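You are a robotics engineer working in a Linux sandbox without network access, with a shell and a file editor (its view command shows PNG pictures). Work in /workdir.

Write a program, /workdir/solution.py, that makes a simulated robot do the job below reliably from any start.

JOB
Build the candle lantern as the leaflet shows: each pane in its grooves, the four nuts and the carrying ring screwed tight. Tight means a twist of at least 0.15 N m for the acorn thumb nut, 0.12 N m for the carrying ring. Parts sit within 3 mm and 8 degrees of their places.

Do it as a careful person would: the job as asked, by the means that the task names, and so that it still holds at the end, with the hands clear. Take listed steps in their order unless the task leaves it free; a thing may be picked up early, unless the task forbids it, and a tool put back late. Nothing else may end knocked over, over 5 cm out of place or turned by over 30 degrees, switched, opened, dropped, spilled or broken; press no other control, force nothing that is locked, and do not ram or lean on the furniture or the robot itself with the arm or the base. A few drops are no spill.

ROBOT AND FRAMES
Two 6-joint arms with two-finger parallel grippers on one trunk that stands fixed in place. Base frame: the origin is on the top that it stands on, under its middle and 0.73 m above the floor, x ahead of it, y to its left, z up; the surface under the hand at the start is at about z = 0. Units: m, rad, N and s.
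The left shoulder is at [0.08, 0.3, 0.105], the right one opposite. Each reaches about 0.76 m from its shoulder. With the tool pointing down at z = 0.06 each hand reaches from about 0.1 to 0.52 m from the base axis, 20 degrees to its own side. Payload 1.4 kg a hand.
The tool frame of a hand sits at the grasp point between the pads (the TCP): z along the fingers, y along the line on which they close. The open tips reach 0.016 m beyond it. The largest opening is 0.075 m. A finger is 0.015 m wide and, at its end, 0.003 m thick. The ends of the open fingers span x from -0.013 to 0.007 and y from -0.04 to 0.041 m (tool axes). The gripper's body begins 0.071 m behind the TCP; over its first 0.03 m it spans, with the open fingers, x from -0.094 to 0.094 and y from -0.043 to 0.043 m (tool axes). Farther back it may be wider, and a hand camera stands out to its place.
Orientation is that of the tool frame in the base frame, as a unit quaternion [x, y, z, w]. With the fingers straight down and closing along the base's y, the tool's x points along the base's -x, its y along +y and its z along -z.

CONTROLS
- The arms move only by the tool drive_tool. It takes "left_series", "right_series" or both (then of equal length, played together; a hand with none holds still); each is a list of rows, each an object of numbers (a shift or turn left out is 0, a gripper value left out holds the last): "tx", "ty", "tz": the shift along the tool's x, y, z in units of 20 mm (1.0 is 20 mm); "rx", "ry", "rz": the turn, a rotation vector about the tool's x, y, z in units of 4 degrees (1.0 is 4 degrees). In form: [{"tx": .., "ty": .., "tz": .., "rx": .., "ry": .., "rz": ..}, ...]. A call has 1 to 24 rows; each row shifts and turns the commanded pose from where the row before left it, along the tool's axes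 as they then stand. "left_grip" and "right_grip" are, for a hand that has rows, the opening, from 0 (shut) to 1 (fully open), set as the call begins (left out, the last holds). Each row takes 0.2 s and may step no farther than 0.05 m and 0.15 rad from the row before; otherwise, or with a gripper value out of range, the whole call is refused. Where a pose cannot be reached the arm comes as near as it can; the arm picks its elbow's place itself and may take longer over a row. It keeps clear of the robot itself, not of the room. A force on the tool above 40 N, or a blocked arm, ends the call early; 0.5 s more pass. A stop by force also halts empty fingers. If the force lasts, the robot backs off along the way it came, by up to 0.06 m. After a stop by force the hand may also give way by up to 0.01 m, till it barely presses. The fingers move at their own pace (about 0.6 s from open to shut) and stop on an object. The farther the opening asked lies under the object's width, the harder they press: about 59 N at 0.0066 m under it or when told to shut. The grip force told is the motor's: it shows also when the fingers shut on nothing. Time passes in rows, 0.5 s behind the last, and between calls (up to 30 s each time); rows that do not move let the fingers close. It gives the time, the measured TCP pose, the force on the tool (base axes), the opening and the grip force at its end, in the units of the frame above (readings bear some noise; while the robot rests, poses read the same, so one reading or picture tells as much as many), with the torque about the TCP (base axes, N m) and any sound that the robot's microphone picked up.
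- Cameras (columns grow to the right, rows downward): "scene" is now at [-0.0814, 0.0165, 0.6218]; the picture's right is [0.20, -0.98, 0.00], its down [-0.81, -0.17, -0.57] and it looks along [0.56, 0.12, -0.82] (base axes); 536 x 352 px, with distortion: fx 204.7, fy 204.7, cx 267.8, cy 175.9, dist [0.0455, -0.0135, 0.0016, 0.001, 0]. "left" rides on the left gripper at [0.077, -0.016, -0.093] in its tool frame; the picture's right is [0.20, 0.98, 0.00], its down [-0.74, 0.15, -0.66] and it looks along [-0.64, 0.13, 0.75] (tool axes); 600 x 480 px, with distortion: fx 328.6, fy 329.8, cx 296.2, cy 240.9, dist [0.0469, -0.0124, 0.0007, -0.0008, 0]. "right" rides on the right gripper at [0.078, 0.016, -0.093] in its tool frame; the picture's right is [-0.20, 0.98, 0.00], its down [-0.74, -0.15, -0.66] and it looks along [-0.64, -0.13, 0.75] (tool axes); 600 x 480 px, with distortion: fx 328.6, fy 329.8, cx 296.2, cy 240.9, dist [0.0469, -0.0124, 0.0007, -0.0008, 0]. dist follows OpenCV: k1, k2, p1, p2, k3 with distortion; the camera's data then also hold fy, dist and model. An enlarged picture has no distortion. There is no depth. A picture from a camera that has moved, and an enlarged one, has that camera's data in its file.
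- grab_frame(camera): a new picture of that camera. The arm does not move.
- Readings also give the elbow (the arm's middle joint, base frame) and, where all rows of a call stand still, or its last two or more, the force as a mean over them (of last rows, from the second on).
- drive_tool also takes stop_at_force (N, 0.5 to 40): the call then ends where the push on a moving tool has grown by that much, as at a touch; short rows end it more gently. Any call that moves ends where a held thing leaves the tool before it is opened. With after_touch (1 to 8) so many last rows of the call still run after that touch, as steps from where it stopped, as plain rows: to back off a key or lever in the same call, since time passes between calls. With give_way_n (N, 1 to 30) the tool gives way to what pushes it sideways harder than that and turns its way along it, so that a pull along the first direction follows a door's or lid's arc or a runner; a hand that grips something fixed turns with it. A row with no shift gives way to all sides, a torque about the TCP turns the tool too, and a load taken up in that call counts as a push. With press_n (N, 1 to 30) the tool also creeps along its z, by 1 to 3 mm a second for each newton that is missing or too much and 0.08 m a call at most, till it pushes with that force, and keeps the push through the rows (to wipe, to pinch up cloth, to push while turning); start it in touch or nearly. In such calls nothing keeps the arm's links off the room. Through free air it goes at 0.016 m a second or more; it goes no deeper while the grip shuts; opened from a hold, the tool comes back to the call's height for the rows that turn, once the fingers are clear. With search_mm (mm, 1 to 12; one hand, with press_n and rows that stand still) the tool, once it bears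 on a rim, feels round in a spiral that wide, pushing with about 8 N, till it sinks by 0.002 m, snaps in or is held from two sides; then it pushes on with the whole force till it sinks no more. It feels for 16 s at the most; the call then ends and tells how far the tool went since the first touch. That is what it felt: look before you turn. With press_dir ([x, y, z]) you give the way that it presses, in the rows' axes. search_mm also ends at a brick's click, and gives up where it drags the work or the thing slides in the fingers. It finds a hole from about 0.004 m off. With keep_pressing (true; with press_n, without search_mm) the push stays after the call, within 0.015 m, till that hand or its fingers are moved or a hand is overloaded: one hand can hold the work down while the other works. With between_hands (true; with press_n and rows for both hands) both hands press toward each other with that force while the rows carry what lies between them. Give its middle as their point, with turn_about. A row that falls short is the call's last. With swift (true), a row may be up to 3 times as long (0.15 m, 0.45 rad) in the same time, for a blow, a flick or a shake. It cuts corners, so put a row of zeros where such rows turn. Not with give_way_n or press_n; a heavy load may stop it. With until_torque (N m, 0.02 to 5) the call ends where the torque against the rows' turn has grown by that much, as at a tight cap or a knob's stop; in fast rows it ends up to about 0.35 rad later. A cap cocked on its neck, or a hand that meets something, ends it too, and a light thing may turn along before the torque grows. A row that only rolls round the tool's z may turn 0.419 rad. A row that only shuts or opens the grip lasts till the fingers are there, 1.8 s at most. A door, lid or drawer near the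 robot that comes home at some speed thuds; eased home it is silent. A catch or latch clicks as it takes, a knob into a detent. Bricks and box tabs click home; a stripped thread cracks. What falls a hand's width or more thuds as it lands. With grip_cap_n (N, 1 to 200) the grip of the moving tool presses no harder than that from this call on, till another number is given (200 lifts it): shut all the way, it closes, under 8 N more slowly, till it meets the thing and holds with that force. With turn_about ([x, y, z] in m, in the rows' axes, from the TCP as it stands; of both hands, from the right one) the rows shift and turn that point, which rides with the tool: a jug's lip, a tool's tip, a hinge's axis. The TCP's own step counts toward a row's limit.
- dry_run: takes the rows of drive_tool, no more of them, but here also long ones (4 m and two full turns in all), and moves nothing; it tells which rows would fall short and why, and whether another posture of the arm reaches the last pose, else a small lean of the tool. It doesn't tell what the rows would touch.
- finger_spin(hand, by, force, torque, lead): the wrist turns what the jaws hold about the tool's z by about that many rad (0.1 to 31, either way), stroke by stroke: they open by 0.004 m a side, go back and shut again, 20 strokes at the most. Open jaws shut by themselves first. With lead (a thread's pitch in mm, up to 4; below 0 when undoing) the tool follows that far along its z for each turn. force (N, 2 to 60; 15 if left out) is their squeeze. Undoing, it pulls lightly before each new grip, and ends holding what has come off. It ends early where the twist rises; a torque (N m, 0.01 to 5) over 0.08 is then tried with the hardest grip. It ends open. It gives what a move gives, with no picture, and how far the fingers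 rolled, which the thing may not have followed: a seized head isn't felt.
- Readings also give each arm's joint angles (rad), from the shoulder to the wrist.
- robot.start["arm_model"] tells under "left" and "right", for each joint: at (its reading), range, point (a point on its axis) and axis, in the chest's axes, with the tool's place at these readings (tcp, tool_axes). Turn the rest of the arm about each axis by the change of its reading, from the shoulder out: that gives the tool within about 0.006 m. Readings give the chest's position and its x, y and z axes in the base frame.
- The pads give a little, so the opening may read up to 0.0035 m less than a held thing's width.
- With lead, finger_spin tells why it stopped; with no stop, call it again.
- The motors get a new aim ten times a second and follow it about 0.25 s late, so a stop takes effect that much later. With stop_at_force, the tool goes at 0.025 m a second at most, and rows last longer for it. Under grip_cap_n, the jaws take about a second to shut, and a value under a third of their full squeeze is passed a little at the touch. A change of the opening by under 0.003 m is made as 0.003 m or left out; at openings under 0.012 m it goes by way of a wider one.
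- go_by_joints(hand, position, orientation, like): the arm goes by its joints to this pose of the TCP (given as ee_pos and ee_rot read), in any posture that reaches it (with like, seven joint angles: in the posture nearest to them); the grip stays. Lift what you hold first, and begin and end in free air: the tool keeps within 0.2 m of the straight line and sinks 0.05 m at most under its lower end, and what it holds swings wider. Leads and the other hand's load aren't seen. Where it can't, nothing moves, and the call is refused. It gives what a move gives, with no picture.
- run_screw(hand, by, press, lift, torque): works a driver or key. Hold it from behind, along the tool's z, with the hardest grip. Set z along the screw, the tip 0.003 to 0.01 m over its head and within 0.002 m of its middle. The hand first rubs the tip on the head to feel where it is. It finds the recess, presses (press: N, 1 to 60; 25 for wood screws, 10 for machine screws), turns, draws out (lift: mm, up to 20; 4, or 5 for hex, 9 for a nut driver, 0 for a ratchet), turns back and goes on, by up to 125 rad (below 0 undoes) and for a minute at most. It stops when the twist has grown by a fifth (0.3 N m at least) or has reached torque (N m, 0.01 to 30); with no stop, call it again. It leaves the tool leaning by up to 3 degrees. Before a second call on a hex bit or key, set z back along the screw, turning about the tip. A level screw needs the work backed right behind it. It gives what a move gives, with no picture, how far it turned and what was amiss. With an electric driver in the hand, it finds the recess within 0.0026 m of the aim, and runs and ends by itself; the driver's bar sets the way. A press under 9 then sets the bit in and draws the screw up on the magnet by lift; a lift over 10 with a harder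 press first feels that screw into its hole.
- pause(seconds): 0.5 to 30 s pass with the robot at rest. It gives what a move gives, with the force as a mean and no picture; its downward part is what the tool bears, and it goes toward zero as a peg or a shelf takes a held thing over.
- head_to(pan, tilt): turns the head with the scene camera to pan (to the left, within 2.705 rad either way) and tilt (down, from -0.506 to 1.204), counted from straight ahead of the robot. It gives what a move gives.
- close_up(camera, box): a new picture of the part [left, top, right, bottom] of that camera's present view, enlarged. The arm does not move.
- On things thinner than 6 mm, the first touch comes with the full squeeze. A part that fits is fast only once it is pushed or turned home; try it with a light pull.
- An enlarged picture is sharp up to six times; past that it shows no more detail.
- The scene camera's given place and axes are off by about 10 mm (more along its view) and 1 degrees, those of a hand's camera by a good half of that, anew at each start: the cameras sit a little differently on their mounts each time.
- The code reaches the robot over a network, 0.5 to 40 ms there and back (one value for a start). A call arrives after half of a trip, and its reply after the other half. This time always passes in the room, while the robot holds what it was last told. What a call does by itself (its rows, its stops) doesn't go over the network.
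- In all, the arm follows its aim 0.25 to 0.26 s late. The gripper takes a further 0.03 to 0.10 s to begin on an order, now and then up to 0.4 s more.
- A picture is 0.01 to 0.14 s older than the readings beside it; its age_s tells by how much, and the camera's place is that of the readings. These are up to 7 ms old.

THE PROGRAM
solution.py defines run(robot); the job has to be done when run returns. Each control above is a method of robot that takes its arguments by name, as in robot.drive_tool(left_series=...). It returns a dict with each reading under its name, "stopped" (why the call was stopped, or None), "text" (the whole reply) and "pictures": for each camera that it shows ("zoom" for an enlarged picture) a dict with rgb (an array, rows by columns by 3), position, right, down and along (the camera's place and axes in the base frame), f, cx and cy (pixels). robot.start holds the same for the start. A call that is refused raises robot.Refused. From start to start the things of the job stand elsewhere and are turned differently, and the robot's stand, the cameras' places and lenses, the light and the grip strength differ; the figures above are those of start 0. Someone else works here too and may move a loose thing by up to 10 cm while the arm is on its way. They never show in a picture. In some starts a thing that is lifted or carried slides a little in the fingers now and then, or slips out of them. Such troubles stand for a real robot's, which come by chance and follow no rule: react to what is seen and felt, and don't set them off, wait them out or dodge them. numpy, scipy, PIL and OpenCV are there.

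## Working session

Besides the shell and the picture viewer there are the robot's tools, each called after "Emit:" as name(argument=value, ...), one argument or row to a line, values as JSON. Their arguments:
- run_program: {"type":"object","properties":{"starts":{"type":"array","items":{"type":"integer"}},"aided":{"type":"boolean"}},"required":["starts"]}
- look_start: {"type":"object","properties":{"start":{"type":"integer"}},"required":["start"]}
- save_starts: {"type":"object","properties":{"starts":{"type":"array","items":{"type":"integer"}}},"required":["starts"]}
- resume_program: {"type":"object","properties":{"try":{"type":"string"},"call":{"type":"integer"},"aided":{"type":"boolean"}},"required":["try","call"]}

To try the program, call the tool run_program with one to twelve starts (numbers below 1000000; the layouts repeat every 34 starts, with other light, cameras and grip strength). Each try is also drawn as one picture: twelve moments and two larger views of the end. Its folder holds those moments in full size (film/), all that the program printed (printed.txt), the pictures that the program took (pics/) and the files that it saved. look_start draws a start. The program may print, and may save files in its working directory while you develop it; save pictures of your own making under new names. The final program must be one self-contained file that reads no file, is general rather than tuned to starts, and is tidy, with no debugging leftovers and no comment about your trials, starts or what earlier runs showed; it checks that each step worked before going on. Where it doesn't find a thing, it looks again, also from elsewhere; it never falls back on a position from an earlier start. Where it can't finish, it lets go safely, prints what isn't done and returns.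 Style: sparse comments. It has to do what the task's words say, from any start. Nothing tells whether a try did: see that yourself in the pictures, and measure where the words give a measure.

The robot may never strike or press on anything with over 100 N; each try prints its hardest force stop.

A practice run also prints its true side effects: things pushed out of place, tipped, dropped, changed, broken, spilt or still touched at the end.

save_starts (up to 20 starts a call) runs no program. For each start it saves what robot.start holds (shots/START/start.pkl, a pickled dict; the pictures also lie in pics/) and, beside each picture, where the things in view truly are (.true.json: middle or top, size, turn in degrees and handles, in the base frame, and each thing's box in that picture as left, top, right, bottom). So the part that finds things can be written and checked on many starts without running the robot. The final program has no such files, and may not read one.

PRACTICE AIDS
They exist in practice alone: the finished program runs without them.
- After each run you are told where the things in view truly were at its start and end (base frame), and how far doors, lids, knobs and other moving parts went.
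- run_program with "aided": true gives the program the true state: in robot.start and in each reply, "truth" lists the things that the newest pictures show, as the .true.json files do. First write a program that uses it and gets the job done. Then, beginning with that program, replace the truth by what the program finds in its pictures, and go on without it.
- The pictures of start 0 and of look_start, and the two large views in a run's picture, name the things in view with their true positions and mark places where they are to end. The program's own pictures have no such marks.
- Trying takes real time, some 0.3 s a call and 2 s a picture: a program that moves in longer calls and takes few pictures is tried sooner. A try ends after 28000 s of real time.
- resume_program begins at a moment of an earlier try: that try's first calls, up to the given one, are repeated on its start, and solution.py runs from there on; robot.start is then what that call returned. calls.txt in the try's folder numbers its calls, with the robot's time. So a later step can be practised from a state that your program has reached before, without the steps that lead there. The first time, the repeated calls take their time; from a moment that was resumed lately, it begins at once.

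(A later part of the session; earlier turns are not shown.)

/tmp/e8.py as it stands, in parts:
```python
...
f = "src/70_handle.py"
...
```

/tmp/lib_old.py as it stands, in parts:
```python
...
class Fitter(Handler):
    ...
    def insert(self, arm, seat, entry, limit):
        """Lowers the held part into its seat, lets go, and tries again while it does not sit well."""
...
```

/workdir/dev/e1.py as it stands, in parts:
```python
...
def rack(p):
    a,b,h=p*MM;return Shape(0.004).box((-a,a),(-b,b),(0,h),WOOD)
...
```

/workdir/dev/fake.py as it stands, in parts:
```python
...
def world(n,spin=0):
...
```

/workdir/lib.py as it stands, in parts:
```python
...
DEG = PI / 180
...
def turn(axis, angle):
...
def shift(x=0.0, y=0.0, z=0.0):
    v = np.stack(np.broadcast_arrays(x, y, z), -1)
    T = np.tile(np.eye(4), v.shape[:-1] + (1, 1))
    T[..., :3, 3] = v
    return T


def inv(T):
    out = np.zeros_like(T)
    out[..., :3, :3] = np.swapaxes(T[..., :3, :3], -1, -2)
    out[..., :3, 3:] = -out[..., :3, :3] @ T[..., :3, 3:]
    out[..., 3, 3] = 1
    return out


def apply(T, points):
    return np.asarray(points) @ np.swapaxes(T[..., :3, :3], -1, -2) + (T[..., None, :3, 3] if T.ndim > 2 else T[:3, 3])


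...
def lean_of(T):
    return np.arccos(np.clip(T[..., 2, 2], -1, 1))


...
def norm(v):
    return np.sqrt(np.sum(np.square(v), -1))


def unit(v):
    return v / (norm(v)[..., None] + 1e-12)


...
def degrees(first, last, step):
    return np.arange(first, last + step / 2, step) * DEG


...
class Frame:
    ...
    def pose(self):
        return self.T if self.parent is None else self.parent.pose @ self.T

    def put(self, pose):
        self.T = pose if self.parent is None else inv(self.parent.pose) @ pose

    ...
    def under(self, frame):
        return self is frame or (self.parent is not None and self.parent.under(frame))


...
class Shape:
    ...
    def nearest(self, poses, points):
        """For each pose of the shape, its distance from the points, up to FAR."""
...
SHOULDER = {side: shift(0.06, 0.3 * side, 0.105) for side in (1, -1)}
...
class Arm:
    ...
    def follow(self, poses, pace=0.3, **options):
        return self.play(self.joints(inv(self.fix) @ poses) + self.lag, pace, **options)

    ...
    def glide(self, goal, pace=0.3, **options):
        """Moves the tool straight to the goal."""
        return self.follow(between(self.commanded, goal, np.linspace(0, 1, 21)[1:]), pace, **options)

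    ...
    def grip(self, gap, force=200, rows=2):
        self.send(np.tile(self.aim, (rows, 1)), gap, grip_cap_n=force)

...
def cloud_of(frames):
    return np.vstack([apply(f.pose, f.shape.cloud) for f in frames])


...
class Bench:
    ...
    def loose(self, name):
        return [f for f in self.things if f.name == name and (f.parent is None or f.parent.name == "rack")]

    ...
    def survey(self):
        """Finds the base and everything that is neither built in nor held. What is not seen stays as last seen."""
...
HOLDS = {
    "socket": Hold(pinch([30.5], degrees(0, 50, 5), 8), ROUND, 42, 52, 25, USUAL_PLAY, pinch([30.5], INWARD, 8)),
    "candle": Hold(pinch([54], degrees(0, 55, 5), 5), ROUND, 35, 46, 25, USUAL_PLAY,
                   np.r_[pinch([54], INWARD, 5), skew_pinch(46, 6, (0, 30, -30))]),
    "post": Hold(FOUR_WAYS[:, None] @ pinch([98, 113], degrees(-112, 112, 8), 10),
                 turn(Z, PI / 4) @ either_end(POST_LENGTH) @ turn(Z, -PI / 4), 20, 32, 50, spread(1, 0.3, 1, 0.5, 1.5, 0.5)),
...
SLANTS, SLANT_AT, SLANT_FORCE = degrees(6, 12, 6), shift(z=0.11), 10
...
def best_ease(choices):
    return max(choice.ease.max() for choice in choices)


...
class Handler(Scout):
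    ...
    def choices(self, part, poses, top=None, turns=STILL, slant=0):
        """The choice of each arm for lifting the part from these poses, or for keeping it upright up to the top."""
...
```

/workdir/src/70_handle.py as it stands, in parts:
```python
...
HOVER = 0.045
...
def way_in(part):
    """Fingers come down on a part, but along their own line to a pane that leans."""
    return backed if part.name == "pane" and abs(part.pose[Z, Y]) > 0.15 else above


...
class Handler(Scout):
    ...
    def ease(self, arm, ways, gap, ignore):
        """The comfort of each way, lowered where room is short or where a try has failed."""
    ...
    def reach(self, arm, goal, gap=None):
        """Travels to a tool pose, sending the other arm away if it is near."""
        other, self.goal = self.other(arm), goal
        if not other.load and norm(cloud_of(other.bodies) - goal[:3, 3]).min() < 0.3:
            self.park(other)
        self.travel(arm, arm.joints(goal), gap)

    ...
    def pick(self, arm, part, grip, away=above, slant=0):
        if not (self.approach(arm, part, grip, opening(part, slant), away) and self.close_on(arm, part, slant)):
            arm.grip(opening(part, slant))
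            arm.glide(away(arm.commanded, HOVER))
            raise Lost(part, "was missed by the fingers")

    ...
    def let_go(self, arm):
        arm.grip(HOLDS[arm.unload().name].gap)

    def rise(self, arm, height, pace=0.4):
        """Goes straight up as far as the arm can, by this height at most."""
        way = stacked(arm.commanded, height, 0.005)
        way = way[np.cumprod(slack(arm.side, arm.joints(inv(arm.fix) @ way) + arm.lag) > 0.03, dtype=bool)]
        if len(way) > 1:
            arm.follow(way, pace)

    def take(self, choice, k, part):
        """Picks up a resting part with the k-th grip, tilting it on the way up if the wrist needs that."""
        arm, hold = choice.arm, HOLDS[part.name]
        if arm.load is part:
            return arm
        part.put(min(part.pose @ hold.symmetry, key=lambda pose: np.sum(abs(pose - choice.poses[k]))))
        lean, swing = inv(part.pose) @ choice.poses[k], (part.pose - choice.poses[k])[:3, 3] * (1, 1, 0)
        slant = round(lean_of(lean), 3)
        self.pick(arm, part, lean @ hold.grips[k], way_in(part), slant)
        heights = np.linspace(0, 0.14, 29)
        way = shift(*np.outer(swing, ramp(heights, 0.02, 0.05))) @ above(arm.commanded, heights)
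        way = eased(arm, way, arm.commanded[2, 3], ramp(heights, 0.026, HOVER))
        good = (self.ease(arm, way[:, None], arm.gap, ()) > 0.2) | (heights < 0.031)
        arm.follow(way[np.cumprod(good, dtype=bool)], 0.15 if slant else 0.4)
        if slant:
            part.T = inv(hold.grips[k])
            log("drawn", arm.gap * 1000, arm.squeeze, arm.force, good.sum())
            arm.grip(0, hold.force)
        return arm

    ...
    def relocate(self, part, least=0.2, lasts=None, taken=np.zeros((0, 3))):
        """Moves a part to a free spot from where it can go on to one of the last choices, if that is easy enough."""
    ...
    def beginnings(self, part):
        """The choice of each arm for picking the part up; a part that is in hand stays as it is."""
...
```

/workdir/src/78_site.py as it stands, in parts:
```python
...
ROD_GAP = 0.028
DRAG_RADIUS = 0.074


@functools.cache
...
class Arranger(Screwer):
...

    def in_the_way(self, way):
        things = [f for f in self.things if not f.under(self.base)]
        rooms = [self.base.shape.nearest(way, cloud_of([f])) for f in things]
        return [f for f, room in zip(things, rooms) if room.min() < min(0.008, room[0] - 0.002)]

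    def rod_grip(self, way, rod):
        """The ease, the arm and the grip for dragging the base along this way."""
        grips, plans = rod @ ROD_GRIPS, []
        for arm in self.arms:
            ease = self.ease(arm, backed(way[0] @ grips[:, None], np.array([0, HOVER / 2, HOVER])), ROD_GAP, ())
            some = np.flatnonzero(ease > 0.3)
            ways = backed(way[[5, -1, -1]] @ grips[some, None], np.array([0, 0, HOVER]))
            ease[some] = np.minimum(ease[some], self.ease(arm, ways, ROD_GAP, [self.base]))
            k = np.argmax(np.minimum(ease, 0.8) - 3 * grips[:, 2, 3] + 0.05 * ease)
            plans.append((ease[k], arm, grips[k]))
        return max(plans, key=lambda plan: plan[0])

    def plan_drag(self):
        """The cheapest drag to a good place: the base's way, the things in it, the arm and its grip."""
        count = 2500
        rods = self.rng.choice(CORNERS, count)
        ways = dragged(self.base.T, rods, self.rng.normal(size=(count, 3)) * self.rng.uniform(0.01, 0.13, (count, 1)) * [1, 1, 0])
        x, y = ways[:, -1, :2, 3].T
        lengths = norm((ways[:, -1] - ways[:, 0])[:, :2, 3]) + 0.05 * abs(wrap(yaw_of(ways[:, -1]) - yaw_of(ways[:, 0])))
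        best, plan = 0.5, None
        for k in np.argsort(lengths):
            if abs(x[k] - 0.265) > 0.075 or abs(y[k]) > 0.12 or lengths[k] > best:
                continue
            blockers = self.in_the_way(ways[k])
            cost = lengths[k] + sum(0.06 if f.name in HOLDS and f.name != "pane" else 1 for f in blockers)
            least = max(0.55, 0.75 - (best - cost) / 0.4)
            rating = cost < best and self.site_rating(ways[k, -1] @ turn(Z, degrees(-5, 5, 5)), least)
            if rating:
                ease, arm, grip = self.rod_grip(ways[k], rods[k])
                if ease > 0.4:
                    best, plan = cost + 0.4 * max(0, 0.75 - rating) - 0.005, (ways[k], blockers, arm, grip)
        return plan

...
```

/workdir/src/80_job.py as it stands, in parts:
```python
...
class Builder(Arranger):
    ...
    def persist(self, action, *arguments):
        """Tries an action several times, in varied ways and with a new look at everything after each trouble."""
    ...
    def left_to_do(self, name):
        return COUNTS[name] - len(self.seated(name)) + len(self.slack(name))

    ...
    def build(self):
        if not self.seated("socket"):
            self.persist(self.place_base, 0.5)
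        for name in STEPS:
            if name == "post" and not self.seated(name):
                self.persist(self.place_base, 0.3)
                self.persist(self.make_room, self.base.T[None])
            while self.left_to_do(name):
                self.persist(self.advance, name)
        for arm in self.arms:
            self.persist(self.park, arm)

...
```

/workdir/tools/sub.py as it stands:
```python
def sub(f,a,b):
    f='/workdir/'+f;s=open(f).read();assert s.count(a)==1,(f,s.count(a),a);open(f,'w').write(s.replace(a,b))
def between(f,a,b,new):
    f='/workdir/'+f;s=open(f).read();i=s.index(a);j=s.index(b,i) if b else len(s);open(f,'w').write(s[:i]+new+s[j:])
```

```bash
cd /workdir; cat src/60_bench.py src/65_scout.py
```

```text
# ------------------------------------------------------------ moving about

PARKED = np.array([2.2, 0.3, 1.2, 0.9, 0, 0])
WAITING = np.array([0.2, -0.1, 1.3, 1.3, 0, 0])
FOLDED = np.array([0, -0.4, 1.3, 1.35, 0, 0])
NUDGES = np.array([(0.02, 0, 0.02), (-0.01, 0.017, 0.02), (-0.01, -0.017, 0.02)])
LEVERS = np.array([0.5, 0.5, 0.45, 0.28, 0.2, 0.12])
VARIETY = np.array([1.5, 1.3, 1, 1, 1.2, 0.7])


def above(T, height):
    return shift(z=height) @ T


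def cloud_of(frames):
    return np.vstack([apply(f.pose, f.shape.cloud) for f in frames])


def sampled(corners, step=0.012):
    """Joint angles along a path with these corners."""
    length = np.r_[0, np.cumsum(norm(np.diff(corners, axis=0) * LEVERS) + 1e-9)]
    at = np.union1d(np.arange(0, length[-1], step), length)
    return np.column_stack([np.interp(at, length, column) for column in np.transpose(corners)])


def free_share(starts, targets, free):
    """The share of each straight joint path that is free, from its start on."""
    counts = (norm((targets - starts) * LEVERS) / 0.012).astype(int) + 1
    reached = counts.copy()
    for stride in (5, 1):
        path = np.repeat(np.arange(len(counts)), reached // stride)
        step = np.concatenate([np.arange(stride - 1, count, stride) for count in reached])
        if len(path):
            blocked = ~free(starts[path] + (targets - starts)[path] * ((step + 1) / counts[path])[:, None])
            np.minimum.at(reached, path[blocked], step[blocked])
    return reached / counts


def connect(ends, free, rng):
    """The corners of a free joint path, found by growing a tree of paths from either end."""
    trees = [[[end]] for end in ends]
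    for _ in range(40):
        fresh, tree = trees[0][-25:], trees[1]
        goals, tips = (np.array([path[-1] for path in paths]) for paths in (fresh, tree))
        apart = cdist(goals * LEVERS, tips * LEVERS)
        some = np.argsort(apart.min(1))[:10]
        nearest = apart[some].argmin(1)
        for i, j, share in zip(some, nearest, free_share(goals[some], tips[nearest], free)):
            if share == 1:
                corners = np.array(fresh[i] + tree[j][::-1])
                return corners if np.all(corners[0] == ends[0]) else corners[::-1]
        upward = rng.uniform(0.05, 0.8, (30, 1)) * rng.normal((0, -0.4, -0.4, 0, 0, 0), 1, (30, 6))
        targets = rng.choice(np.r_[tips, ends], 30) + upward
        nearest = cdist(targets * LEVERS, tips * LEVERS).argmin(1)
        for j, target, share in zip(nearest, targets, free_share(tips[nearest], targets, free)):
            if share > 0:
                tree.append(tree[j] + [tips[j] + 0.85 * share * (target - tips[j])])
        trees.reverse()
    return None


def shortened(corners, free):
    """The shortest free path over points of this one."""
    if len(corners) == 2:
        return corners
    points = sampled(corners, norm(np.diff(corners, axis=0) * LEVERS).sum() / 9)
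    i, j = np.triu_indices(len(points), 2)
    lengths = np.triu(cdist(points * LEVERS, points * LEVERS) + 0.03, 1)
    lengths[i, j] *= free_share(points[i], points[j], free) == 1
    before, path = dijkstra(lengths, indices=0, return_predecessors=True)[1], [len(points) - 1]
    while path[0]:
        path.insert(0, before[path[0]])
    return points[path]


class Bench:
    """The robot and what it knows of the things around it."""

    def __init__(self, robot):
        self.robot = robot
        self.left, self.right = self.arms = Arm(robot, "left", 1), Arm(robot, "right", -1)
        self.head = Camera(robot, "scene", Frame("scene camera"))
        self.mast = Frame("mast", shape=MAST)
        self.base, self.things = None, []
        self.lost = {}
        self.watching = False
        self.goal, self.shunned = None, []
        self.rng = np.random.default_rng(1)

    def other(self, arm):
        return self.right if arm is self.left else self.left

    def bodies(self):
        return self.things + [self.mast] + [b for arm in self.arms for b in arm.bodies + [arm.pedestal]]

    def obstacles(self, arm, ignore=(), with_other=True):
        other = self.other(arm)
        frames = [f for f in self.things if f not in ignore and f is not arm.load] + [self.mast]
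        return np.r_[cloud_of(frames + (other.bodies if with_other else [])), apply(other.pedestal.pose, FENCE.cloud)]

    def route(self, arm, goal, gap):
        """A joint path that gains room and height as it leaves its ends."""
        points = self.obstacles(arm)
        load = arm.load and (arm.load.shape, inv(arm.hand.pose) @ arm.load.pose)
        ends = np.array([arm.q, goal])
        room, heights = np.minimum(arm.clearance(ends, points, gap, load), FAR), chain(arm.side, ends)[-1][:, 2, 3]

        def free(q):
            away = cdist(q * LEVERS, ends * LEVERS)
            good = slack(arm.side, q) > min(0.03, slack(arm.side, ends).min() - 0.001)
            good &= chain(arm.side, q)[-1][:, 2, 3] > np.minimum((heights + 0.2 * away).min(1), 0.12) - 0.01
            needed = np.minimum((room - 0.3 * abs(room) + 0.12 * away).min(1), 0.019) - 0.001
            if good.any():
                good[good] = arm.clearance(q[good], points, gap, load) > needed[good]
            return good

        corners = connect(ends, free, self.rng)
        return None if corners is None else sampled(shortened(corners, free))

    def travel(self, arm, goal, gap=None, right_of_way=True):
        """Goes to these joint angles on a path that keeps clear of everything."""
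        if norm((goal - arm.q) * LEVERS) < 0.002 and gap is None:
            return
        arm.fix = np.eye(4)
        arm.update(arm.q)
        width = max(arm.gap, gap or 0)
        path, other = self.route(arm, goal, width), self.other(arm)
        if path is None and right_of_way and not self.is_parked(other):
            self.travel(other, self.parking(other), right_of_way=False)
            path = self.route(arm, goal, width)
        if path is None:
            raise Trouble(f"the {arm.name} arm finds no free way")
        arm.lag = np.zeros(6)
        if arm.play(path[1:], 0.7 if arm.load else 1.0, gap=gap):
            raise Trouble(f"the {arm.name} arm falls short")

    @staticmethod
    def parking(arm):
        return (WAITING if arm.load else PARKED) * [arm.side, 1, 1, 1, 1, 1]

    def is_parked(self, arm):
        return abs(arm.q - self.parking(arm)).max() < 0.1

    def park(self, arm):
        if not self.is_parked(arm):
            self.travel(arm, self.parking(arm))

    def clear_the_view(self):
        """Leaves the start pose upward and swings round folded, before anything is known of the room."""
        for arm in self.arms:
            t = np.linspace(0, 1, 21)[1:]
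            place = flat(*arm.hand.pose[:2, 3], arm.q[0], arm.hand.pose[2, 3])
            tilt = turn(Y, -30 * DEG * np.clip(1.15 * t - 0.15, 0, 1))
            rising = arm.joints(above(place, (0.24 - place[2, 3]) * t) @ tilt @ inv(place) @ arm.hand.pose)
            folded = [np.r_[q[0], FOLDED[1:]] for q in (rising[-1], self.parking(arm))]
            arm.play(np.r_[rising, sampled([rising[-1], *folded, self.parking(arm)])])
            self.park(arm)
        self.robot.head_to(pan=0.0, tilt=1.05)
        view = self.head.take()
        self.head.frame.T = view.told
        self.left.wall = self.right.wall = Finder(view, self.bodies()).find_wall()

    def panorama(self, whole, focal=600):
        """The table as the scene camera sees it, joined from enlarged parts of its whole view."""
        uv = np.clip(whole.project(WORKSPACE), 0, whole.size)
        low, high, tile = uv.min(0), uv.max(0), whole.size * whole.f[0] / focal * 1.1
        counts = np.ceil((high - low - 6) / (tile - 6)).astype(int)
        first = np.floor((low - whole.centre) / whole.f * focal)
        size = np.ceil((high - low) / whole.f * focal).astype(int)
        rgb = np.zeros((size[1], size[0], 3), np.uint8)
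        for corner in np.column_stack(grid(*map(np.linspace, low, high - tile, counts))):
            view = self.head.take(np.r_[corner, corner + tile])
            scale = focal / view.f[0]
            matrix = np.c_[scale * np.eye(2), -scale * view.centre - first]
            (u0, v0), (u1, v1) = corner.astype(int), (corner + tile).astype(int)
            gain = np.median(whole.rgb[v0:v1, u0:u1], (0, 1)) / np.median(view.rgb, (0, 1))
            evened = np.clip(view.rgb * gain, 0, 255).astype(np.uint8)
            covered = cv2.warpAffine(np.full(evened.shape[:2], 255, np.uint8), matrix, size) == 255
            rgb[covered] = cv2.warpAffine(evened, matrix, size)[covered]
        axes = dict(zip(("right", "down", "along", "position"), view.told[:3].T))
        return View(dict(rgb=rgb, f=focal, cx=-first[0], cy=-first[1], **axes), self.head.frame)

    def vantages(self, arm, point, distances, roll, stray=0):
        """Joint angles at which the hand camera sees the point past the fingertips, straying so far from their middle."""
        offset, count = point - SHOULDER[arm.side][:3, 3], 60000 if stray else 8000
        heading = np.arctan2(offset[1], offset[0]) + self.rng.uniform(-1, 1, count) * max(roll, 1.5)
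        poses = tool(heading, self.rng.uniform(-0.2, 1.7, count)) @ turn(Z, self.rng.uniform(-roll, roll, count))
        camera = poses @ arm.camera.frame.T
        rays = unit([0, -0.33, 1] + stray * self.rng.uniform(-1, 1, (count, 3)) * [1, 0.3, 0])
        poses[:, :3, 3] = point - (camera[:, :3, :3] @ rays[..., None])[..., 0] * self.rng.uniform(*distances, (count, 1))
        poses[:, :3, 3] -= camera[:, :3, 3]
        q = arm.joints(poses)
        return q[slack(arm.side, q) > 0.08]

    def sight(self, calibration, arm, target, doubt):
        """Fits a picture of the target, taken with the arm's camera or else the scene's, and adds it to the calibration."""
        view = (arm.camera if arm else self.head).look(apply(target.pose, target.shape.corners))
        free = {arm.hand: doubt * spread(3, 3, 3, 0.8, 0.8, 0.8)} if arm else {self.head.frame: HEAD_ERRORS}
        fit = Fit([view], [[target]], free, self.bodies())
        good = fit.quality(target) > 0.55
        log("sight", arm and arm.name, target.name, fit.quality(target), fit.x, fit=fit, keep=not good)
        if good:
            calibration.add(arm, target, fit.information(view, target))
        fit.undo()
        if calibration.sightings:
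            self.misses = calibration.solve()
        return good

    def tour(self, arm, targets, count):
        """Very different postures from which the arm sees each of the targets, the most common one first."""
        points, stops = np.vstack([self.obstacles(arm) + d for d in NUDGES]), []
        for target, wanted in ((targets[-1], count // 3), (targets[0], count), (targets[-1], count)):
            q = self.vantages(arm, apply(target.pose, [0, 0, 0.04]), (0.23, 0.36), 1.5)
            hands = arm.frames(q)[-1]
            eyes = (hands @ arm.camera.frame.T)[:, :3, 3]
            q = q[(eyes[:, 2] > 0.12) & (hands[:, 2, 3] > 0.08) & (hands[:, 0, 3] < 0.5) & (q[:, 1] > -0.6)][:1500]
            q = q[arm.clearance(q, points) > 0.022]
            while len(q) and len(stops) < wanted:
                apart = norm((q[:, None] - ([stop[0] for stop in stops] or np.median(q, 0))) * VARIETY).min(1)
                if stops and apart.max() < 0.5:
                    break
                stops.append((q[apart.argmax() if stops else apart.argmin()], target))
        return stops

    def stays(self, target):
        """Whether the scene camera still shows the target in its place."""
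        view, before = self.head.look(apply(target.pose, target.shape.corners)), target.T
        fit = Fit([view], [[target]], {target: freedom(target, 3, 2)}, self.bodies())
        moved = norm((target.T - before)[:3, 3])
        log("stays", target.name, fit.quality(target), moved * 1000)
        fit.undo()
        return fit.quality(target) > 0.5 and moved < 0.005

    def calibrate(self):
        for arm in self.arms:
            arm.correct(np.zeros(len(ARM_ERRORS)))
        self.survey()
        targets = [self.base] + self.loose("roof")
        calibration = Calibration(self.arms, self.head, targets)
        watched = [target for target in targets if self.sight(calibration, None, target, 1)]
        for arm in self.arms:
            fit = Fit([arm.camera.whole], [arm.fingers], {arm.camera.frame: ARM_ERRORS[18:] * 1.3})
            if fit.quality(*arm.fingers) > 0.6:
                calibration.add_mount(arm, fit.information(arm.camera.whole, *arm.fingers))
            else:
                fit.undo()
            stops, seen = self.tour(arm, targets, 9), 0
            while stops:
                q, target = stops.pop(np.argmin([norm((q - arm.q) * LEVERS) for q, _ in stops]) if seen else 0)
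                self.travel(arm, q)
                seen += self.sight(calibration, arm, target, (4, 2.5, 2, 1.5)[min(seen, 3)])
            self.park(arm)
            if seen < 5 or not all(map(self.stays, watched)):
                raise Trouble(f"the {arm.name} camera does not find the base and the roof in their places")
        self.survey()

    def loose(self, name):
        return [f for f in self.things if f.name == name and (f.parent is None or f.parent.name == "rack")]

    def seated(self, name):
        return [f for f in self.things if f.name == name and f.parent is self.base]

    def survey(self):
        """Finds the base and everything that is neither built in nor held. What is not seen stays as last seen."""
        for arm in self.arms:
            self.park(arm)
        slots = [SLOTS[np.argmin([norm((slot - f.T)[:3, 3]) for slot in SLOTS])] for f in self.loose("pane") if f.parent]
        racks, leaflets = self.loose("rack"), self.loose("leaflet")
        earlier = [f for f in self.things if f in self.loose(f.name)]
        things = [f for f in self.things if f not in earlier]
        whole, known = self.head.take(), [f for f in self.bodies() if f not in earlier and f.parent is not self.base]
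        leaflets = Finder(whole, known).find_leaflet(self.left.wall) or leaflets
        finder = Finder(self.panorama(whole), known + leaflets)
        things += leaflets + [self.find_base(finder)]
        things += finder.find_rack(slots if racks else SLOTS, racks) or finder.adopt(racks, 1)
        for name, count in COUNTS.items():
            missing = count - sum(f.name == name for f in things)
            if missing > 0:
                found = finder.find(name, missing, name in self.lost)
                unseen = [f for f in earlier if f.name == name and f is not self.lost.get(name)]
                unseen.sort(key=lambda f: finder.shows(centre(f)[None])[0])
                things += found + finder.adopt(unseen, missing - len(found))
        self.things = things
        log("survey", {name: len(self.loose(name)) for name in COUNTS})

    def find_base(self, finder):
        if self.base is None:
            found = finder.find("base", 1)
            if not found:
                raise Trouble("the lantern base is nowhere to be seen")
            self.base = found[0]
            Fit([finder.view], [found], {self.head.frame: HEAD_ERRORS, self.base: freedom(self.base, 3, 2)})
            return self.base
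        base, before = self.base, self.base.T
        lantern = [base] + [f for f in self.things if f.parent is base]
        for wide in (False, True):
            places = [before]
            if wide:
                places = list(before @ turn(Z, degrees(-40, 40, 10)))
                places += [T @ quarter for _, T in finder.guesses(base.shape, RESTS["base"], 2) for quarter in FOUR_WAYS]
            rated = []
            for base.T in places:
                quality = finder.confirm(lantern, {base: freedom(base, 3 + 3 * wide, 2 + 2 * wide)})
                rated.append((quality - 0.03 * abs(wrap(yaw_of(base.T) - yaw_of(before))), base.T))
            quality, base.T = max(rated, key=lambda item: item[0])
            log("base", wide, quality, mmdeg(to_twist(inv(before) @ base.T)))
            if quality > (0.5 if wide else 0.65):
                finder.known += lantern
                return base
        base.T = before
        raise Trouble("the lantern is nowhere to be seen")
# ------------------------------------------------------------- close looks

class Scout(Bench):
    """Looks at parts, and for them, with the hand cameras."""

    def watch(self, observer, point, across, dip=0.2):
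        """Brings the free hand's camera to where it best sees a shift of the point across its view."""
        holder = self.other(observer)
        swept = [cloud_of(holder.bodies[:3] + holder.links[2:]) - [0, 0, h] for h in (-0.025, 0.05, 0.1, 0.15)]
        points = np.vstack([self.obstacles(observer)] + swept)
        for distances, roll, stray, count in (((0.15, 0.32), 0.9, 0, 200), ((0.15, 0.42), PI, 0.65, 1200)):
            q = self.vantages(observer, point, distances, roll, stray)
            eyes = (observer.frames(q)[-1] @ observer.camera.frame.T)[:, :3, 3]
            rays = unit(point - eyes)
            rating = (-abs(rays @ across) - abs(rays[:, 2] + dip) - 1.5 * norm(point - eyes)
                      - 0.15 * norm((q - observer.q) * LEVERS))
            best = np.argsort(-rating)[:count]
            best = best[observer.clearance(q[best], points) > 0.02][:40]
            if len(best) >= 5:
                break
        solids = Solids([f for f in self.bodies() if f not in observer.bodies])
        marks = point + [(0, 0, h) for h in (-0.04, -0.025, -0.01, 0.01, 0.03)]
        for k in best:
            rating[k] += 2 * np.mean(solids.cast(eyes[k], marks)[0] > norm(marks - eyes[k]) - 0.025)
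        if len(best):
            self.travel(observer, q[best[rating[best].argmax()]])
        return len(best) > 0

    def peer(self, point, across=np.zeros(3)):
        """Brings the camera of the nearer hand over a point."""
        arm = self.left if point[Y] > 0 else self.right
        if norm(self.other(arm).hand.pose[:3, 3] - point) < 0.25:
            self.park(self.other(arm))
        self.watch(arm, point, across, 0.7)
        return arm

    def examine(self, part):
        """Finds out how a part lies, if it may have toppled."""
        if part.name not in self.lost or part.name not in (*TOPPLED, "pane") or part.parent is not None:
            return
        arm = self.peer(centre(part), part.pose[:3, Z] * (part.name != "pane") * [1, 1, 0])
        view = arm.camera.look(around(cloud_of([part]), 0.035))
        log("examine", part.name, dump=(view, self.bodies(), part))
        with contextlib.suppress(Trouble):
            for found in Finder(view, [f for f in self.bodies() if f is not part]).find(part.name, 1, True):
                part.T = found.T
        if part.name == "candle" and is_toppled(part):
            ends = part.T @ either_end(CANDLE_HEIGHT)
            wicks = apply(ends, [(0, 0, CANDLE_HEIGHT + h) for h in (0.003, 0.004, 0.005, 0.006)])
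            shades = [view.sample(view.project(around(wick, 0.001))[None])[..., 0].min() for wick in wicks]
            part.T = ends[np.argmin(shades)]
            log("wick", shades)
        log("examined", part.name, centre(part), lean_of(part.T) / DEG)

    def search(self, name):
        """Looks all over the table for a part that the scene camera does not show, first where it may be hidden."""
        spots = table_grid(0.02) + [0, 0, 0.012]
        spots = spots[(abs(spots[:, X] - 0.32) < 0.26) & (abs(spots[:, Y]) < 0.55)]
        spots = spots[np.min([f.shape.distance(apply(inv(f.pose), spots)) for f in self.bodies()], 0) > 0.008]
        last = self.lost.get(name, self.base).pose[:3, 3]
        costs = norm((spots - last)[:, :2]) * np.where(Finder(self.head.take(), self.bodies()).shows(spots), 3, 1)
        for _ in range(10):
            spot = spots[costs.argmin()]
            finder = Finder(self.peer(spot).camera.take(), self.bodies())
            found = finder.find(name, 1, True)
            log("search", name, spot, [centre(f) for f in found], dump=(finder.view, self.bodies(), None))
            if found:
                self.things += found
                return found
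            costs += norm(spots - spot) < np.where(finder.shows(spots), 0.12, 0.04)
        raise Trouble(f"no {name} is to be seen")
```

```bash
cd /workdir; cat > dev/k2.py <<'E'
from fake import *
b=world(24);rack=b.loose('rack')[0];hold=HOLDS['pane'];home=rack.T;panes=b.loose('pane')
print([(f.name,f.pose[:2,3].round(2)) for f in b.things if norm((f.pose-home)[:2,3])<.25])
b.things=[f for f in b.things if f.name in('rack','leaflet')]
for d,a,h in itertools.product((.04,),(-24,0,24),(140,180,220)):
    rack.T=shift(d*np.cos(h*DEG),d*np.sin(h*DEG))@home@turn(Z,a*DEG);out=[]
    for p in panes:
        E=[best_ease(b.choices(p,p.pose@hold.symmetry))]
        for s in degrees(6,18,6):
            if E[-1]>.33:break
            leans=SLANT_AT@turn(X,np.array([s,-s]))@inv(SLANT_AT)
            E.append(best_ease(b.choices(p,(p.pose@hold.symmetry[:,None]@leans).reshape(-1,4,4),slant=s)))
        out.append('%.2f'%E[0] if len(E)==1 else '%.2f/%d:%.2f'%(E[0],6*len(E)-6,E[-1]))
    print(d,a,h,*out,flush=True)
E
python3 dev/k2.py
```

```text
[('rack', array([ 0.64, -0.29])), ('pane', array([ 0.58, -0.31])), ('pane', array([ 0.62, -0.3 ])), ('pane', array([ 0.66, -0.29])), ('pane', array([ 0.7 , -0.28])), ('ring', array([ 0.57, -0.09])), ('nut', array([ 0.49, -0.25]))]
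0.04 -24 140 0.86 0.00/12:0.44 0.00/18:0.00 0.00/18:0.00
0.04 -24 180 0.80 0.00/18:0.49 0.00/18:0.33 0.00/18:0.00
0.04 -24 220 0.35 0.00/18:0.34 0.00/18:0.00 0.00/18:0.00
0.04 0 140 0.00/6:0.55 0.00/18:0.00 0.00/18:0.00 0.00/18:0.00
0.04 0 180 0.49 0.00/18:0.49 0.00/18:0.00 0.00/18:0.00
0.04 0 220 0.75 0.00/18:0.49 0.00/18:0.00 0.00/18:0.00
0.04 24 140 1.52 0.55 0.51 0.00/12:0.41
0.04 24 180 1.52 1.23 0.60 0.00/6:0.42
0.04 24 220 1.52 1.22 0.59 0.00/12:0.37
```

```bash
cd /workdir; python3 - <<'E'
import sys; sys.path.insert(0,'tools')
from sub import *
f='src/70_handle.py'
between(f,'    def take(self, choice, k, part):','        heights = np.linspace(0, 0.14, 29)','''    def seize(self, choice, k, part):
        """Closes the k-th grip on a resting part; gives the fingers' slant."""
        hold = HOLDS[part.name]
        part.put(min(part.pose @ hold.symmetry, key=lambda pose: np.sum(abs(pose - choice.poses[k]))))
        lean = inv(part.pose) @ choice.poses[k]
        slant = round(lean_of(lean), 3)
        self.pick(choice.arm, part, lean @ hold.grips[k], way_in(part), slant)
        return slant

    def take(self, choice, k, part):
        """Picks up a resting part with the k-th grip, tilting it on the way up if the wrist needs that."""
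        arm, hold = choice.arm, HOLDS[part.name]
        if arm.load is part:
            return arm
        slant = self.seize(choice, k, part)
        swing = (part.pose - arm.commanded @ inv(hold.grips[k]))[:3, 3] * (1, 1, 0) * bool(slant)
''')
f='src/78_site.py'
between(f,'    def in_the_way(self, way):','    def rod_grip','''    def in_the_way(self, body, way):
        things = [f for f in self.things if not f.under(body)]
        rooms = [body.shape.nearest(way, cloud_of([f])) for f in things]
        return [f for f, room in zip(things, rooms) if room.min() < min(0.008, room[0] - 0.002)]

''')
sub(f,'self.in_the_way(ways[k])','self.in_the_way(self.base, ways[k])')
open(f,'a').write('''
    def pane_eases(self, rack, pose):
        """How easily each pane could be taken, with the rack at this pose."""
        before, rack.T = rack.T, pose
        eases = {f: best_ease(self.beginnings(f)) for f in self.loose("pane") if f.parent is rack}
        rack.T = before
        return eases

    def place_rack(self, home):
        """Draws the rack a little nearer by a pane, and turns it, where some panes are out of reach."""
        for _, rack in ((attempt, rack) for attempt in range(2) for rack in self.loose("rack")):
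            eases = self.pane_eases(rack, rack.T)
            if min(eases.values(), default=1) > 0.2 or max(eases.values()) < 0.2:
                return
            toward = unit((SHOULDER[1 if home[Y, 3] > 0 else -1] - home)[:3, 3] * (1, 1, 0))
            goal = max(shift(*RACK_SHIFT * toward) @ home @ turn(Z, np.array([RACK_TURN, -RACK_TURN])),
                       key=lambda pose: sum(np.minimum(list(self.pane_eases(rack, pose).values()), 0.4)))
            way, pane = between(rack.T, goal, np.linspace(0, 1, 11)), max(eases, key=eases.get)
            for part in [f for f in self.in_the_way(rack, way) if f in self.loose(f.name) and f.name in HOLDS]:
                self.relocate(part, taken=apply(goal, rack.shape.cloud))
            choice = max(self.beginnings(pane), key=lambda choice: choice.ease.max())
            arm, slot = choice.arm, pane.T
            self.seize(choice, choice.ease.argmax(), pane)
            arm.grip(0, HOLDS["pane"].force)
            arm.follow(way @ inv(rack.T) @ arm.commanded, 0.1)
            arm.glide(arm.hand.pose)
            self.let_go(arm)
            rack.T, pane.parent, pane.T = goal, rack, slot
            self.rise(arm, HOVER)
            self.survey()
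''')
sub(f,'DRAG_RADIUS = 0.074\n','DRAG_RADIUS = 0.074\nRACK_SHIFT, RACK_TURN = 0.04, 24 * DEG\n')
sub(f,'''        for _, rack in ((attempt, rack) for attempt in range(2) for rack in self.loose("rack")):
''','''        for _ in range(2):
            rack = self.loose("rack")[0]
''')
sub('src/80_job.py','''            while self.left_to_do(name):
''','''            if name == "pane" and self.loose("rack"):
                self.persist(self.place_rack, self.loose("rack")[0].T)
            while self.left_to_do(name):
''')
E
./build.sh;  TOUR=1 T=150 W=1 CUT=900 tools/fake.sh 24 31; cat src/75_fit.py src/77_screw.py
```

```text
31 tour 9 9 site0.00 (drag 114,18) (mv nut 1.0) (mv ring 1.0) (mv candle 0.5) site0.89 soL0.4 caL0.0 (mv candle 1.1) caR1.1 site0.89 poL0.0>0.7 poL0.0>0.7 poL0.3>0.7 poL0.0>0.5 paR0.9 paR0.8 paR0.4 paL0.0>0.6 /6 roL1.1 nuL1.1 s145 nuL1.1 s140 nuR1.1 s140 nuR1.1 s140 riL1.1 s115 sim 1319s cpu 39s
24 tour 9 9 site1.00 soR0.4 caR1.1 site1.00 (mv ring 0.4) poL0.2>0.9 poL0.0>0.7 poL0.0>0.9 poL0.0>0.9 /6 !!slack-0.05 !!slack-0.05 !!slack-0.05 !!slack-0.04 paR1.1 paR0.6 paL0.0>0.6 paL0.0>0.4 /6 roL1.1 nuR1.1 s140 nuL1.1 s135 nuR1.1 s140 nuR1.0 s130 riL0.2 (mv ring 1.1) riR1.1 s114 sim 1257s cpu 42s
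# ------------------------------------------------------------ fitting parts

# How far built-in parts can lie from their places.
SEATED_PLAY = {"post": spread(0.5, 0.5, 0.1, 0.3, 0.3, 3), "roof": spread(0.5, 0.5, 0.3, 0.1, 0.1, 0.4)}
# The points of a part that have to meet their guides, where that is not just its middle.
GUIDED = {"pane": np.array([(-PANE_HALF, 0, 0), (PANE_HALF, 0, 0)]), "roof": CORNERS[:, :3, 3]}
# Where to aim in each try, along and across the tool's heading: a part that is held up slides away from the wrist.
PECKS = MM * np.array([(-0.8, 0), (-1, 0), (-1, 0.8), (-1, -0.8), (-2, 0), (0.3, 0), (-1, 1.6), (-1, -1.6), (-3, 0), (1.3, 0)])


def guided(part):
    return GUIDED.get(part.name, np.zeros((1, 3)))


class Fitter(Handler):
    """Lines held parts up by sight and lowers them into their seats. Places are poses in the base's frame."""

    def lantern(self):
        """The built-in parts by which the cameras find the lantern."""
        return [self.base] + self.seated("post") + self.seated("roof")

    @staticmethod
    def play_of(parts):
        """Draws built-in parts halfway back to their seats, and tells how far they may lie from there."""
        for part in parts:
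            seats = STEPS[part.name].seats.reshape(-1, 4, 4)
            part.T = between(part.T, seats[norm(to_twist(inv(seats) @ part.T) * REACH).argmin()], 0.5)
        return {part: SEATED_PLAY[part.name] for part in parts}

    def inspect(self, arm, doubt, limit):
        """Fits the held part and the lantern in the pictures, from more sides until the doubt is under the limit."""
        part, observer, lantern = arm.load, self.other(arm), self.lantern()
        focus, points = part.pose[:3, 3], cloud_of(lantern + [part])
        near = points[norm(points - focus) < 0.11]
        views = [arm.camera.look(np.r_[near, cloud_of([part])]), self.head.look(points)]
        if self.watching and observer.camera.sees(focus, 40):
            views.append(observer.snapshot(near))
        play = self.play_of(lantern[1:])
        for attempt in range(3):
            free = {arm.grasp: doubt * HOLDS[part.name].play, arm.hand: 2 * doubt * HAND_DOUBT,
                    self.base: freedom(self.base, doubt, 0.5 * doubt), self.head.frame: 0.4 * HAND_DOUBT,
                    **{view.frame: 4 * HAND_DOUBT for view in views[2:]}, **play}
            fit = Fit(views, [[part], lantern], free, self.bodies())
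            size, direction = max((fit.doubt(part, self.base, p) for p in apply(part.pose, guided(part))), key=lambda d: d[0])
            good = min(fit.quality(part), fit.quality(*lantern)) > 0.5
            log("inspect", part.name, [round(fit.quality(*g, view=v), 2) for g in ([part], lantern) for v in views], size * 1000,
                *map(mmdeg, (fit.scales @ fit.x).reshape(-1, 6)[:3]), fit=fit, views=views)
            if (good and size < limit) or attempt == 2 or not self.watch(observer, focus, direction):
                break
            self.watching = True
            fit.undo()
            views.append(observer.snapshot(near))
        fit.undo(*([self.head.frame] if good else fit.frames))
        arm.trust()
        return good

    def miss(self, arm, place):
        """How far the held part's guided points lie from where they belong: sideways and upward."""
        off = apply(inv(self.base.pose) @ arm.load.pose, guided(arm.load)) - apply(place, guided(arm.load))
        log("miss", mmdeg(to_twist(inv(self.base.pose @ place) @ arm.load.pose)), arm.force)
        return norm(off[:, :2]).max(), off[:, Z].max()

    def look_again(self, arm, doubt, limit):
        if not self.inspect(arm, doubt, limit) and not self.inspect(arm, 5, limit):
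            raise Trouble(f"the {arm.load.name} or the lantern is not where it was")
        if norm(to_twist(arm.grasp.T)[3:]) > 10 * DEG:
            raise Trouble(f"the {arm.load.name} has turned in the fingers")

    def line_up(self, arm, place, doubt, limit, within):
        """Holds the part at this place in free air, and looks until it hangs there."""
        for attempt in range(3):
            self.hover(arm, place, within)
            self.look_again(arm, doubt, limit)
            if self.miss(arm, place)[0] < within:
                return
            doubt = 0.7
        self.hover(arm, place, within)

    def hover(self, arm, place, within):
        tips = apply(arm.grasp.T @ arm.load.T, guided(arm.load))
        arm.settle(self.hand_for(arm, self.base.pose @ place), 0.8 * within, 5, tips)

    def lower(self, arm, place, pace=0.1, **options):
        """Moves the part to this place; tells how far it stays off."""
        arm.glide(self.hand_for(arm, self.base.pose @ place), pace, **options)
        sideways, upward = self.miss(arm, place)
        return max(0.7 * sideways, upward)

    def heading(self, arm):
        return unit((inv(self.base.pose) @ arm.hand.pose)[:3, Z] * [1, 1, 0])

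    def enter(self, arm, seat, entry, limit, depths):
        """Brings the held part into the guide that it meets at the entry height, feeling whether it is held up."""
        self.line_up(arm, above(seat, entry + 0.014), 2, limit, 0.008)
        ahead = self.heading(arm)
        for k, (along, across) in enumerate(PECKS * limit / 0.0003):
            aim = shift(*along * ahead + across * np.cross([0, 0, 1], ahead)) @ above(seat, entry)
            self.line_up(arm, above(aim, 0.005), 3 if k else 0.7, limit, 3 * limit)
            log("peck", along * 1000, across * 1000)
            if all(self.lower(arm, above(aim, -depth)) < 0.0025 + 0.5 * max(0, depth - entry) for depth in depths):
                return
            self.lower(arm, above(aim, 0.007))
        raise Trouble(f"the {arm.load.name} does not go in")

    def grooves_at(self, seat):
        """The pane's seat as the two posts really stand, and half the distance between the grooves' floors."""
        marks = np.vstack([apply(inv(seat) @ f.T, [(0.0075, 0, POST_LENGTH), (0, 0.0075, POST_LENGTH)]) for f in self.seated("post")])
        nominal = np.array([(-1, 0), (1, 0)]) * (ROD_AT - 0.0075)
        a, b = nominal + np.clip(marks[cdist(nominal, marks[:, :2]).argmin(1), :2] - nominal, -0.0015, 0.0015)
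        return seat @ flat(*(a + b) / 2, np.arctan2(*(b - a)[::-1])), norm(b - a) / 2 + 0.0025

    def enter_grooves(self, arm, seat, entry, limit):
        """Dips the pane's corner next to the wrist into its groove, leans on that and brings the other corner in."""
        side = np.copysign(1, self.heading(arm) @ seat[:3, X])
        self.line_up(arm, above(seat, ROD_TOP + 0.012 - FLOOR), 2, limit, 0.002)
        for across in MM * np.array([0, 0, 0.8, -0.8, 1.5, -1.5]):
            slot, room = self.grooves_at(seat)
            log("slot", mmdeg(to_twist(inv(seat) @ slot)), room * 1000, side, across * 1000)
            way = [slot @ shift(side * (gap * MM - room), across, entry + height * MM) @ turn(Y, -side * lean * DEG) @ shift(side * PANE_HALF)
                   for gap, height, lean in ((1.5, 5, 5), (1.5, -4, 5), (-1, -5.5, 5), (-1, -13, 4), (0.3, -15, 0))]
            self.line_up(arm, way[0], 0.7, limit, 3 * limit)
            if all(self.lower(arm, place) < 0.0042 for place in way[1:]):
                self.look_again(arm, 1.5, 2 * limit)
                if max(self.miss(arm, way[-1])) < 0.004:
                    return slot
            self.lower(arm, above(way[0], 0.003))
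        raise Trouble("the pane does not go in")

    def sits(self, part, seat, within=0.0022):
        """Checks by sight that a part that was let go lies in its seat."""
        others = [f for f in self.lantern() if f is not part]
        points, top = cloud_of(others + [part]), apply(part.pose, part.shape.corners.max(0) * [0, 0, 1])
        views = [self.head.look(points)] + [arm.snapshot(points) for arm in self.arms if arm.camera.sees(top, 20)]
        ring = part.name == "ring"
        free = {part: spread(1, 1, 2.5, 0.5, 0.5, 2 + 6 * ring), self.base: freedom(self.base, 1, 0.5), self.head.frame: 0.4 * HAND_DOUBT,
                **{view.frame: 4 * HAND_DOUBT for view in views[1:]}, **self.play_of(others[1:])}
        fits = []
        for part.T in part.T @ turn(Z, degrees(0, 150 * ring, 30)):
            fits.append(Fit(views, [[part], others], free, self.bodies()))
            fits[-1].undo()
            if fits[-1].quality(part) > 0.75:
                break
        fit = max(fits, key=lambda fit: fit.quality(part))
        fit.move(fit.x)
        fit.undo(self.head.frame)
        off = to_twist(inv(seat) @ part.T)
        log("sits", part.name, fit.quality(part), mmdeg(off), fit=fit, views=views)
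        if fit.quality(part) < 0.4:
            part.attach(None)
            raise Lost(part, "is not in its seat")
        return norm(off[:2]) < 0.003 and off[Z] < within

    def feel_guides(self, arm, seat):
        """Takes it that the guides hold the part upright over its seat, wherever the hand was thought to be."""
        pose = inv(self.base.pose @ seat) @ arm.load.pose
        arm.hand.T = self.hand_for(arm, self.base.pose @ seat @ flat(0, 0, yaw_of(pose), pose[2, 3]))
        arm.trust()

    def slide_down(self, arm, seat):
        """Lowers a long part along its guides until it is nearly home, as long as it keeps sinking."""
        before, left = 2, 1
        while left < before - 0.001:
            before, left = left, self.lower(arm, above(seat, 0.014), 0.25, stop_at_force=20)
            self.feel_guides(arm, seat)
            if left < 0.008:
                return
        raise Trouble(f"the {arm.load.name} does not go home")

    def leave(self, arm, seat):
        """Lets the part go in its seat and tells whether it sits well."""
        part = arm.load
        part.attach(self.base)
        part.T = seat
        self.let_go(arm)
        self.rise(arm, HOVER)
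        return self.sits(part, seat)

    def put_home(self, arm, seat):
        """Lowers a part that is in its guides into its seat, lets go, and tries again while it does not sit well."""
        part = arm.load
        # A post's foot has to pass inside the base's rim, and then leaves the panes most room when pushed against it.
        swing = 0.016 * np.array([0, 0, 0, -1, 1, 0]) * (part.name == "post")
        outward = shift(z=POST_LENGTH) @ from_twist(swing) @ shift(z=-POST_LENGTH)
        for attempt in range(3):
            if part.name in PASSED_BY_HAND:
                self.slide_down(arm, seat)
                self.lower(arm, above(seat @ inv(outward), 0.009))
            self.lower(arm, above(seat @ inv(outward), -0.003))
            self.lower(arm, above(seat @ outward, -0.001))
            grip = inv(part.pose) @ arm.hand.pose
            if self.leave(arm, seat):
                return
            self.pick(arm, part, grip)
        raise Trouble(f"the {part.name} does not sit well")
# -------------------------------------------------------- screwing parts on

THREADS, PITCH = {"nut": 0.006, "ring": 0.0044}, 0.001
# The twist that ends a firm stroke and that stroke's length; a twist that friction alone never gives.
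FIRM, SURE_TWIST = {"nut": (0.3, 35 * DEG), "ring": (0.2, 22 * DEG)}, 0.36
FIRST_TURN = turn(Z, -degrees(0, 60, 30))
STROKE_ANGLES = degrees(0, 355, 5)
# The grips for turning, an opening that clears the part all round, and the angle after which it can be gripped again.
TURNING = {"nut": (pinch([15], degrees(15, 50, 5), 7), 0.032, 1e-3),
           "ring": (hoop_pinch(degrees(40, 70, 5)), 0.058, PI / 2)}


def longest_run(good):
    """First index and length of the longest run of true values around a circle."""
    lengths = np.cumprod([np.roll(good, -k) for k in range(len(good))], 0).sum(0)
    return lengths.argmax(), lengths.max()


class Strokes:
    """Turns a part clockwise with a hand that swings to and fro between two angles about the part's axis."""

    def __init__(self, arm, part, grip, first, last, at):
        self.arm, self.part, self.grip, self.axis = arm, part, grip, part.pose
        self.first, self.last, self.at = first, last, at
        self.turned = 0
        self.depth = part.T[2, 3] - SEAT_HEIGHT[part.name]

    def swing(self, angle, pace, press=0, **options):
        sunk = min(self.turned / (2 * PI) * PITCH, max(self.depth, 0))
        way = above(self.axis, -sunk - press) @ turn(Z, -np.linspace(self.at, angle, 30)) @ self.grip
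        stopped = self.arm.follow(way, pace, **options)
        self.at = angle - wrap(angle + yaw_of(inv(self.axis) @ self.arm.hand.pose @ inv(self.grip)))
        return stopped

    def stroke(self, force, torque, pace, most, press=0):
        """One stroke, aimed lower by the press so that the lantern stays put; tells whether the twist stopped it."""
        _, gap, period = TURNING[self.part.name]
        begin = self.first + (self.turned - self.first) % period
        if self.swing(begin, 1.0):
            raise Trouble(f"the hand cannot turn the {self.part.name}")
        self.arm.grip(0, force)
        gripped = 0.005 < self.arm.gap < gap - 0.006
        if gripped and press:
            self.swing(begin, pace, press)
        before = self.arm.gap, self.arm.torque[2], self.arm.force[2]
        stopped = gripped and self.swing(min(self.last, begin + most), pace, press, until_torque=torque)
        self.turned, twist = self.turned + self.at - begin, self.arm.torque[Z]
        log("stroke", force, round(before[0] * 1000, 1), round((self.at - begin) / DEG), round(self.turned / 2 / PI, 2), bool(stopped), before[1], self.arm.torque[2], before[2], self.arm.force)
        if press:
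            self.swing(self.at, pace)
        self.arm.grip(gap)
        if not gripped:
            raise Trouble(f"the fingers missed the {self.part.name}")
        return "torque" in str(stopped) or (press > 0 and twist > SURE_TWIST)

    def run_down(self):
        """Turns lightly until the part is snug, then firmly until well over the twist that it needs stops the hand."""
        for _ in range(80):
            if self.turned > 2 * PI * (self.depth / PITCH + 1.5) or self.stroke(15, 0.1, 1.0, PI):
                break
        torque, length = FIRM[self.part.name]
        return any(self.stroke(59, torque, 0.3, length, 0.005) for _ in range(6))


class Screwer(Fitter):
    """Starts the nuts and the ring on their threads and tightens them."""

    def start_thread(self, arm, seat):
        part = arm.load
        self.park(self.other(arm))
        way = self.hand_for(arm, self.base.pose @ above(seat, -0.002) @ turn(Z, -degrees(0, 60, 5)))
        arm.follow(way, 0.5, until_torque=0.15)
        if self.miss(arm, seat)[0] > 0.003:
            arm.follow(way[::-1], 0.5)
            raise Trouble(f"the {part.name} does not take the thread")
        self.leave(arm, seat @ turn(Z, yaw_of(inv(self.base.pose @ seat) @ part.pose)))

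    def plan_strokes(self, part):
        """The arm, the grip, the two angles of the longest stroke, and the angle at which to come and go."""
        grips, gap, period = TURNING[part.name]
        plans = []
        for arm, grip in itertools.product(self.arms, grips):
            tools = part.pose @ turn(Z, -STROKE_ANGLES) @ grip
            ease = self.ease(arm, above(tools[:, None], np.array([-THREADS[part.name], 0])), gap, [part])
            first, count = longest_run(ease > 0.35)
            angles = STROKE_ANGLES[1] * (first + np.arange(count))
            if count > 1 and angles[-1] - angles[0] > period + 9 * DEG:
                entry = self.ease(arm, stacked(np.roll(tools, -first, 0)[:count], HOVER), gap, [part])
                worth = min(angles[-1] - angles[0], period + 20 * DEG if period > 1 else PI) - 0.3 * np.arccos(-grip[2, 2])
                plans.append((worth * (entry.max() > 0.2), arm, grip, angles[0], angles[-1], angles[entry.argmax()]))
        if not plans or max(plan[0] for plan in plans) <= 0:
            raise Trouble(f"no arm can turn the {part.name}")
        return max(plans, key=lambda plan: plan[0])[1:]

    def tighten(self, part):
        seat = flat(*part.T[:2, 3], yaw_of(part.T), SEAT_HEIGHT[part.name])
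        part.T = above(seat, part.T[2, 3] - seat[2, 3])
        arm, grip, first, last, entry = self.plan_strokes(part)
        log("strokes", arm.name, np.arccos(-grip[2, 2]) / DEG, (last - first) / DEG, (entry - first) / DEG, part.T[2, 3] - seat[2, 3])
        if not self.approach(arm, part, turn(Z, -entry) @ grip, TURNING[part.name][1]):
            raise Trouble(f"the fingers missed the {part.name}")
        strokes = Strokes(arm, part, grip, first, last, entry)
        try:
            tight = strokes.run_down()
            strokes.swing(entry, 1.0)
        finally:
            part.T = above(part.T, -min(strokes.turned / (2 * PI) * PITCH, strokes.depth)) @ turn(Z, -strokes.turned)
        self.rise(arm, HOVER)
        if not (self.sits(part, seat @ turn(Z, -strokes.turned), 0.003) and tight):
            raise Trouble(f"the {part.name} does not go tight")
```

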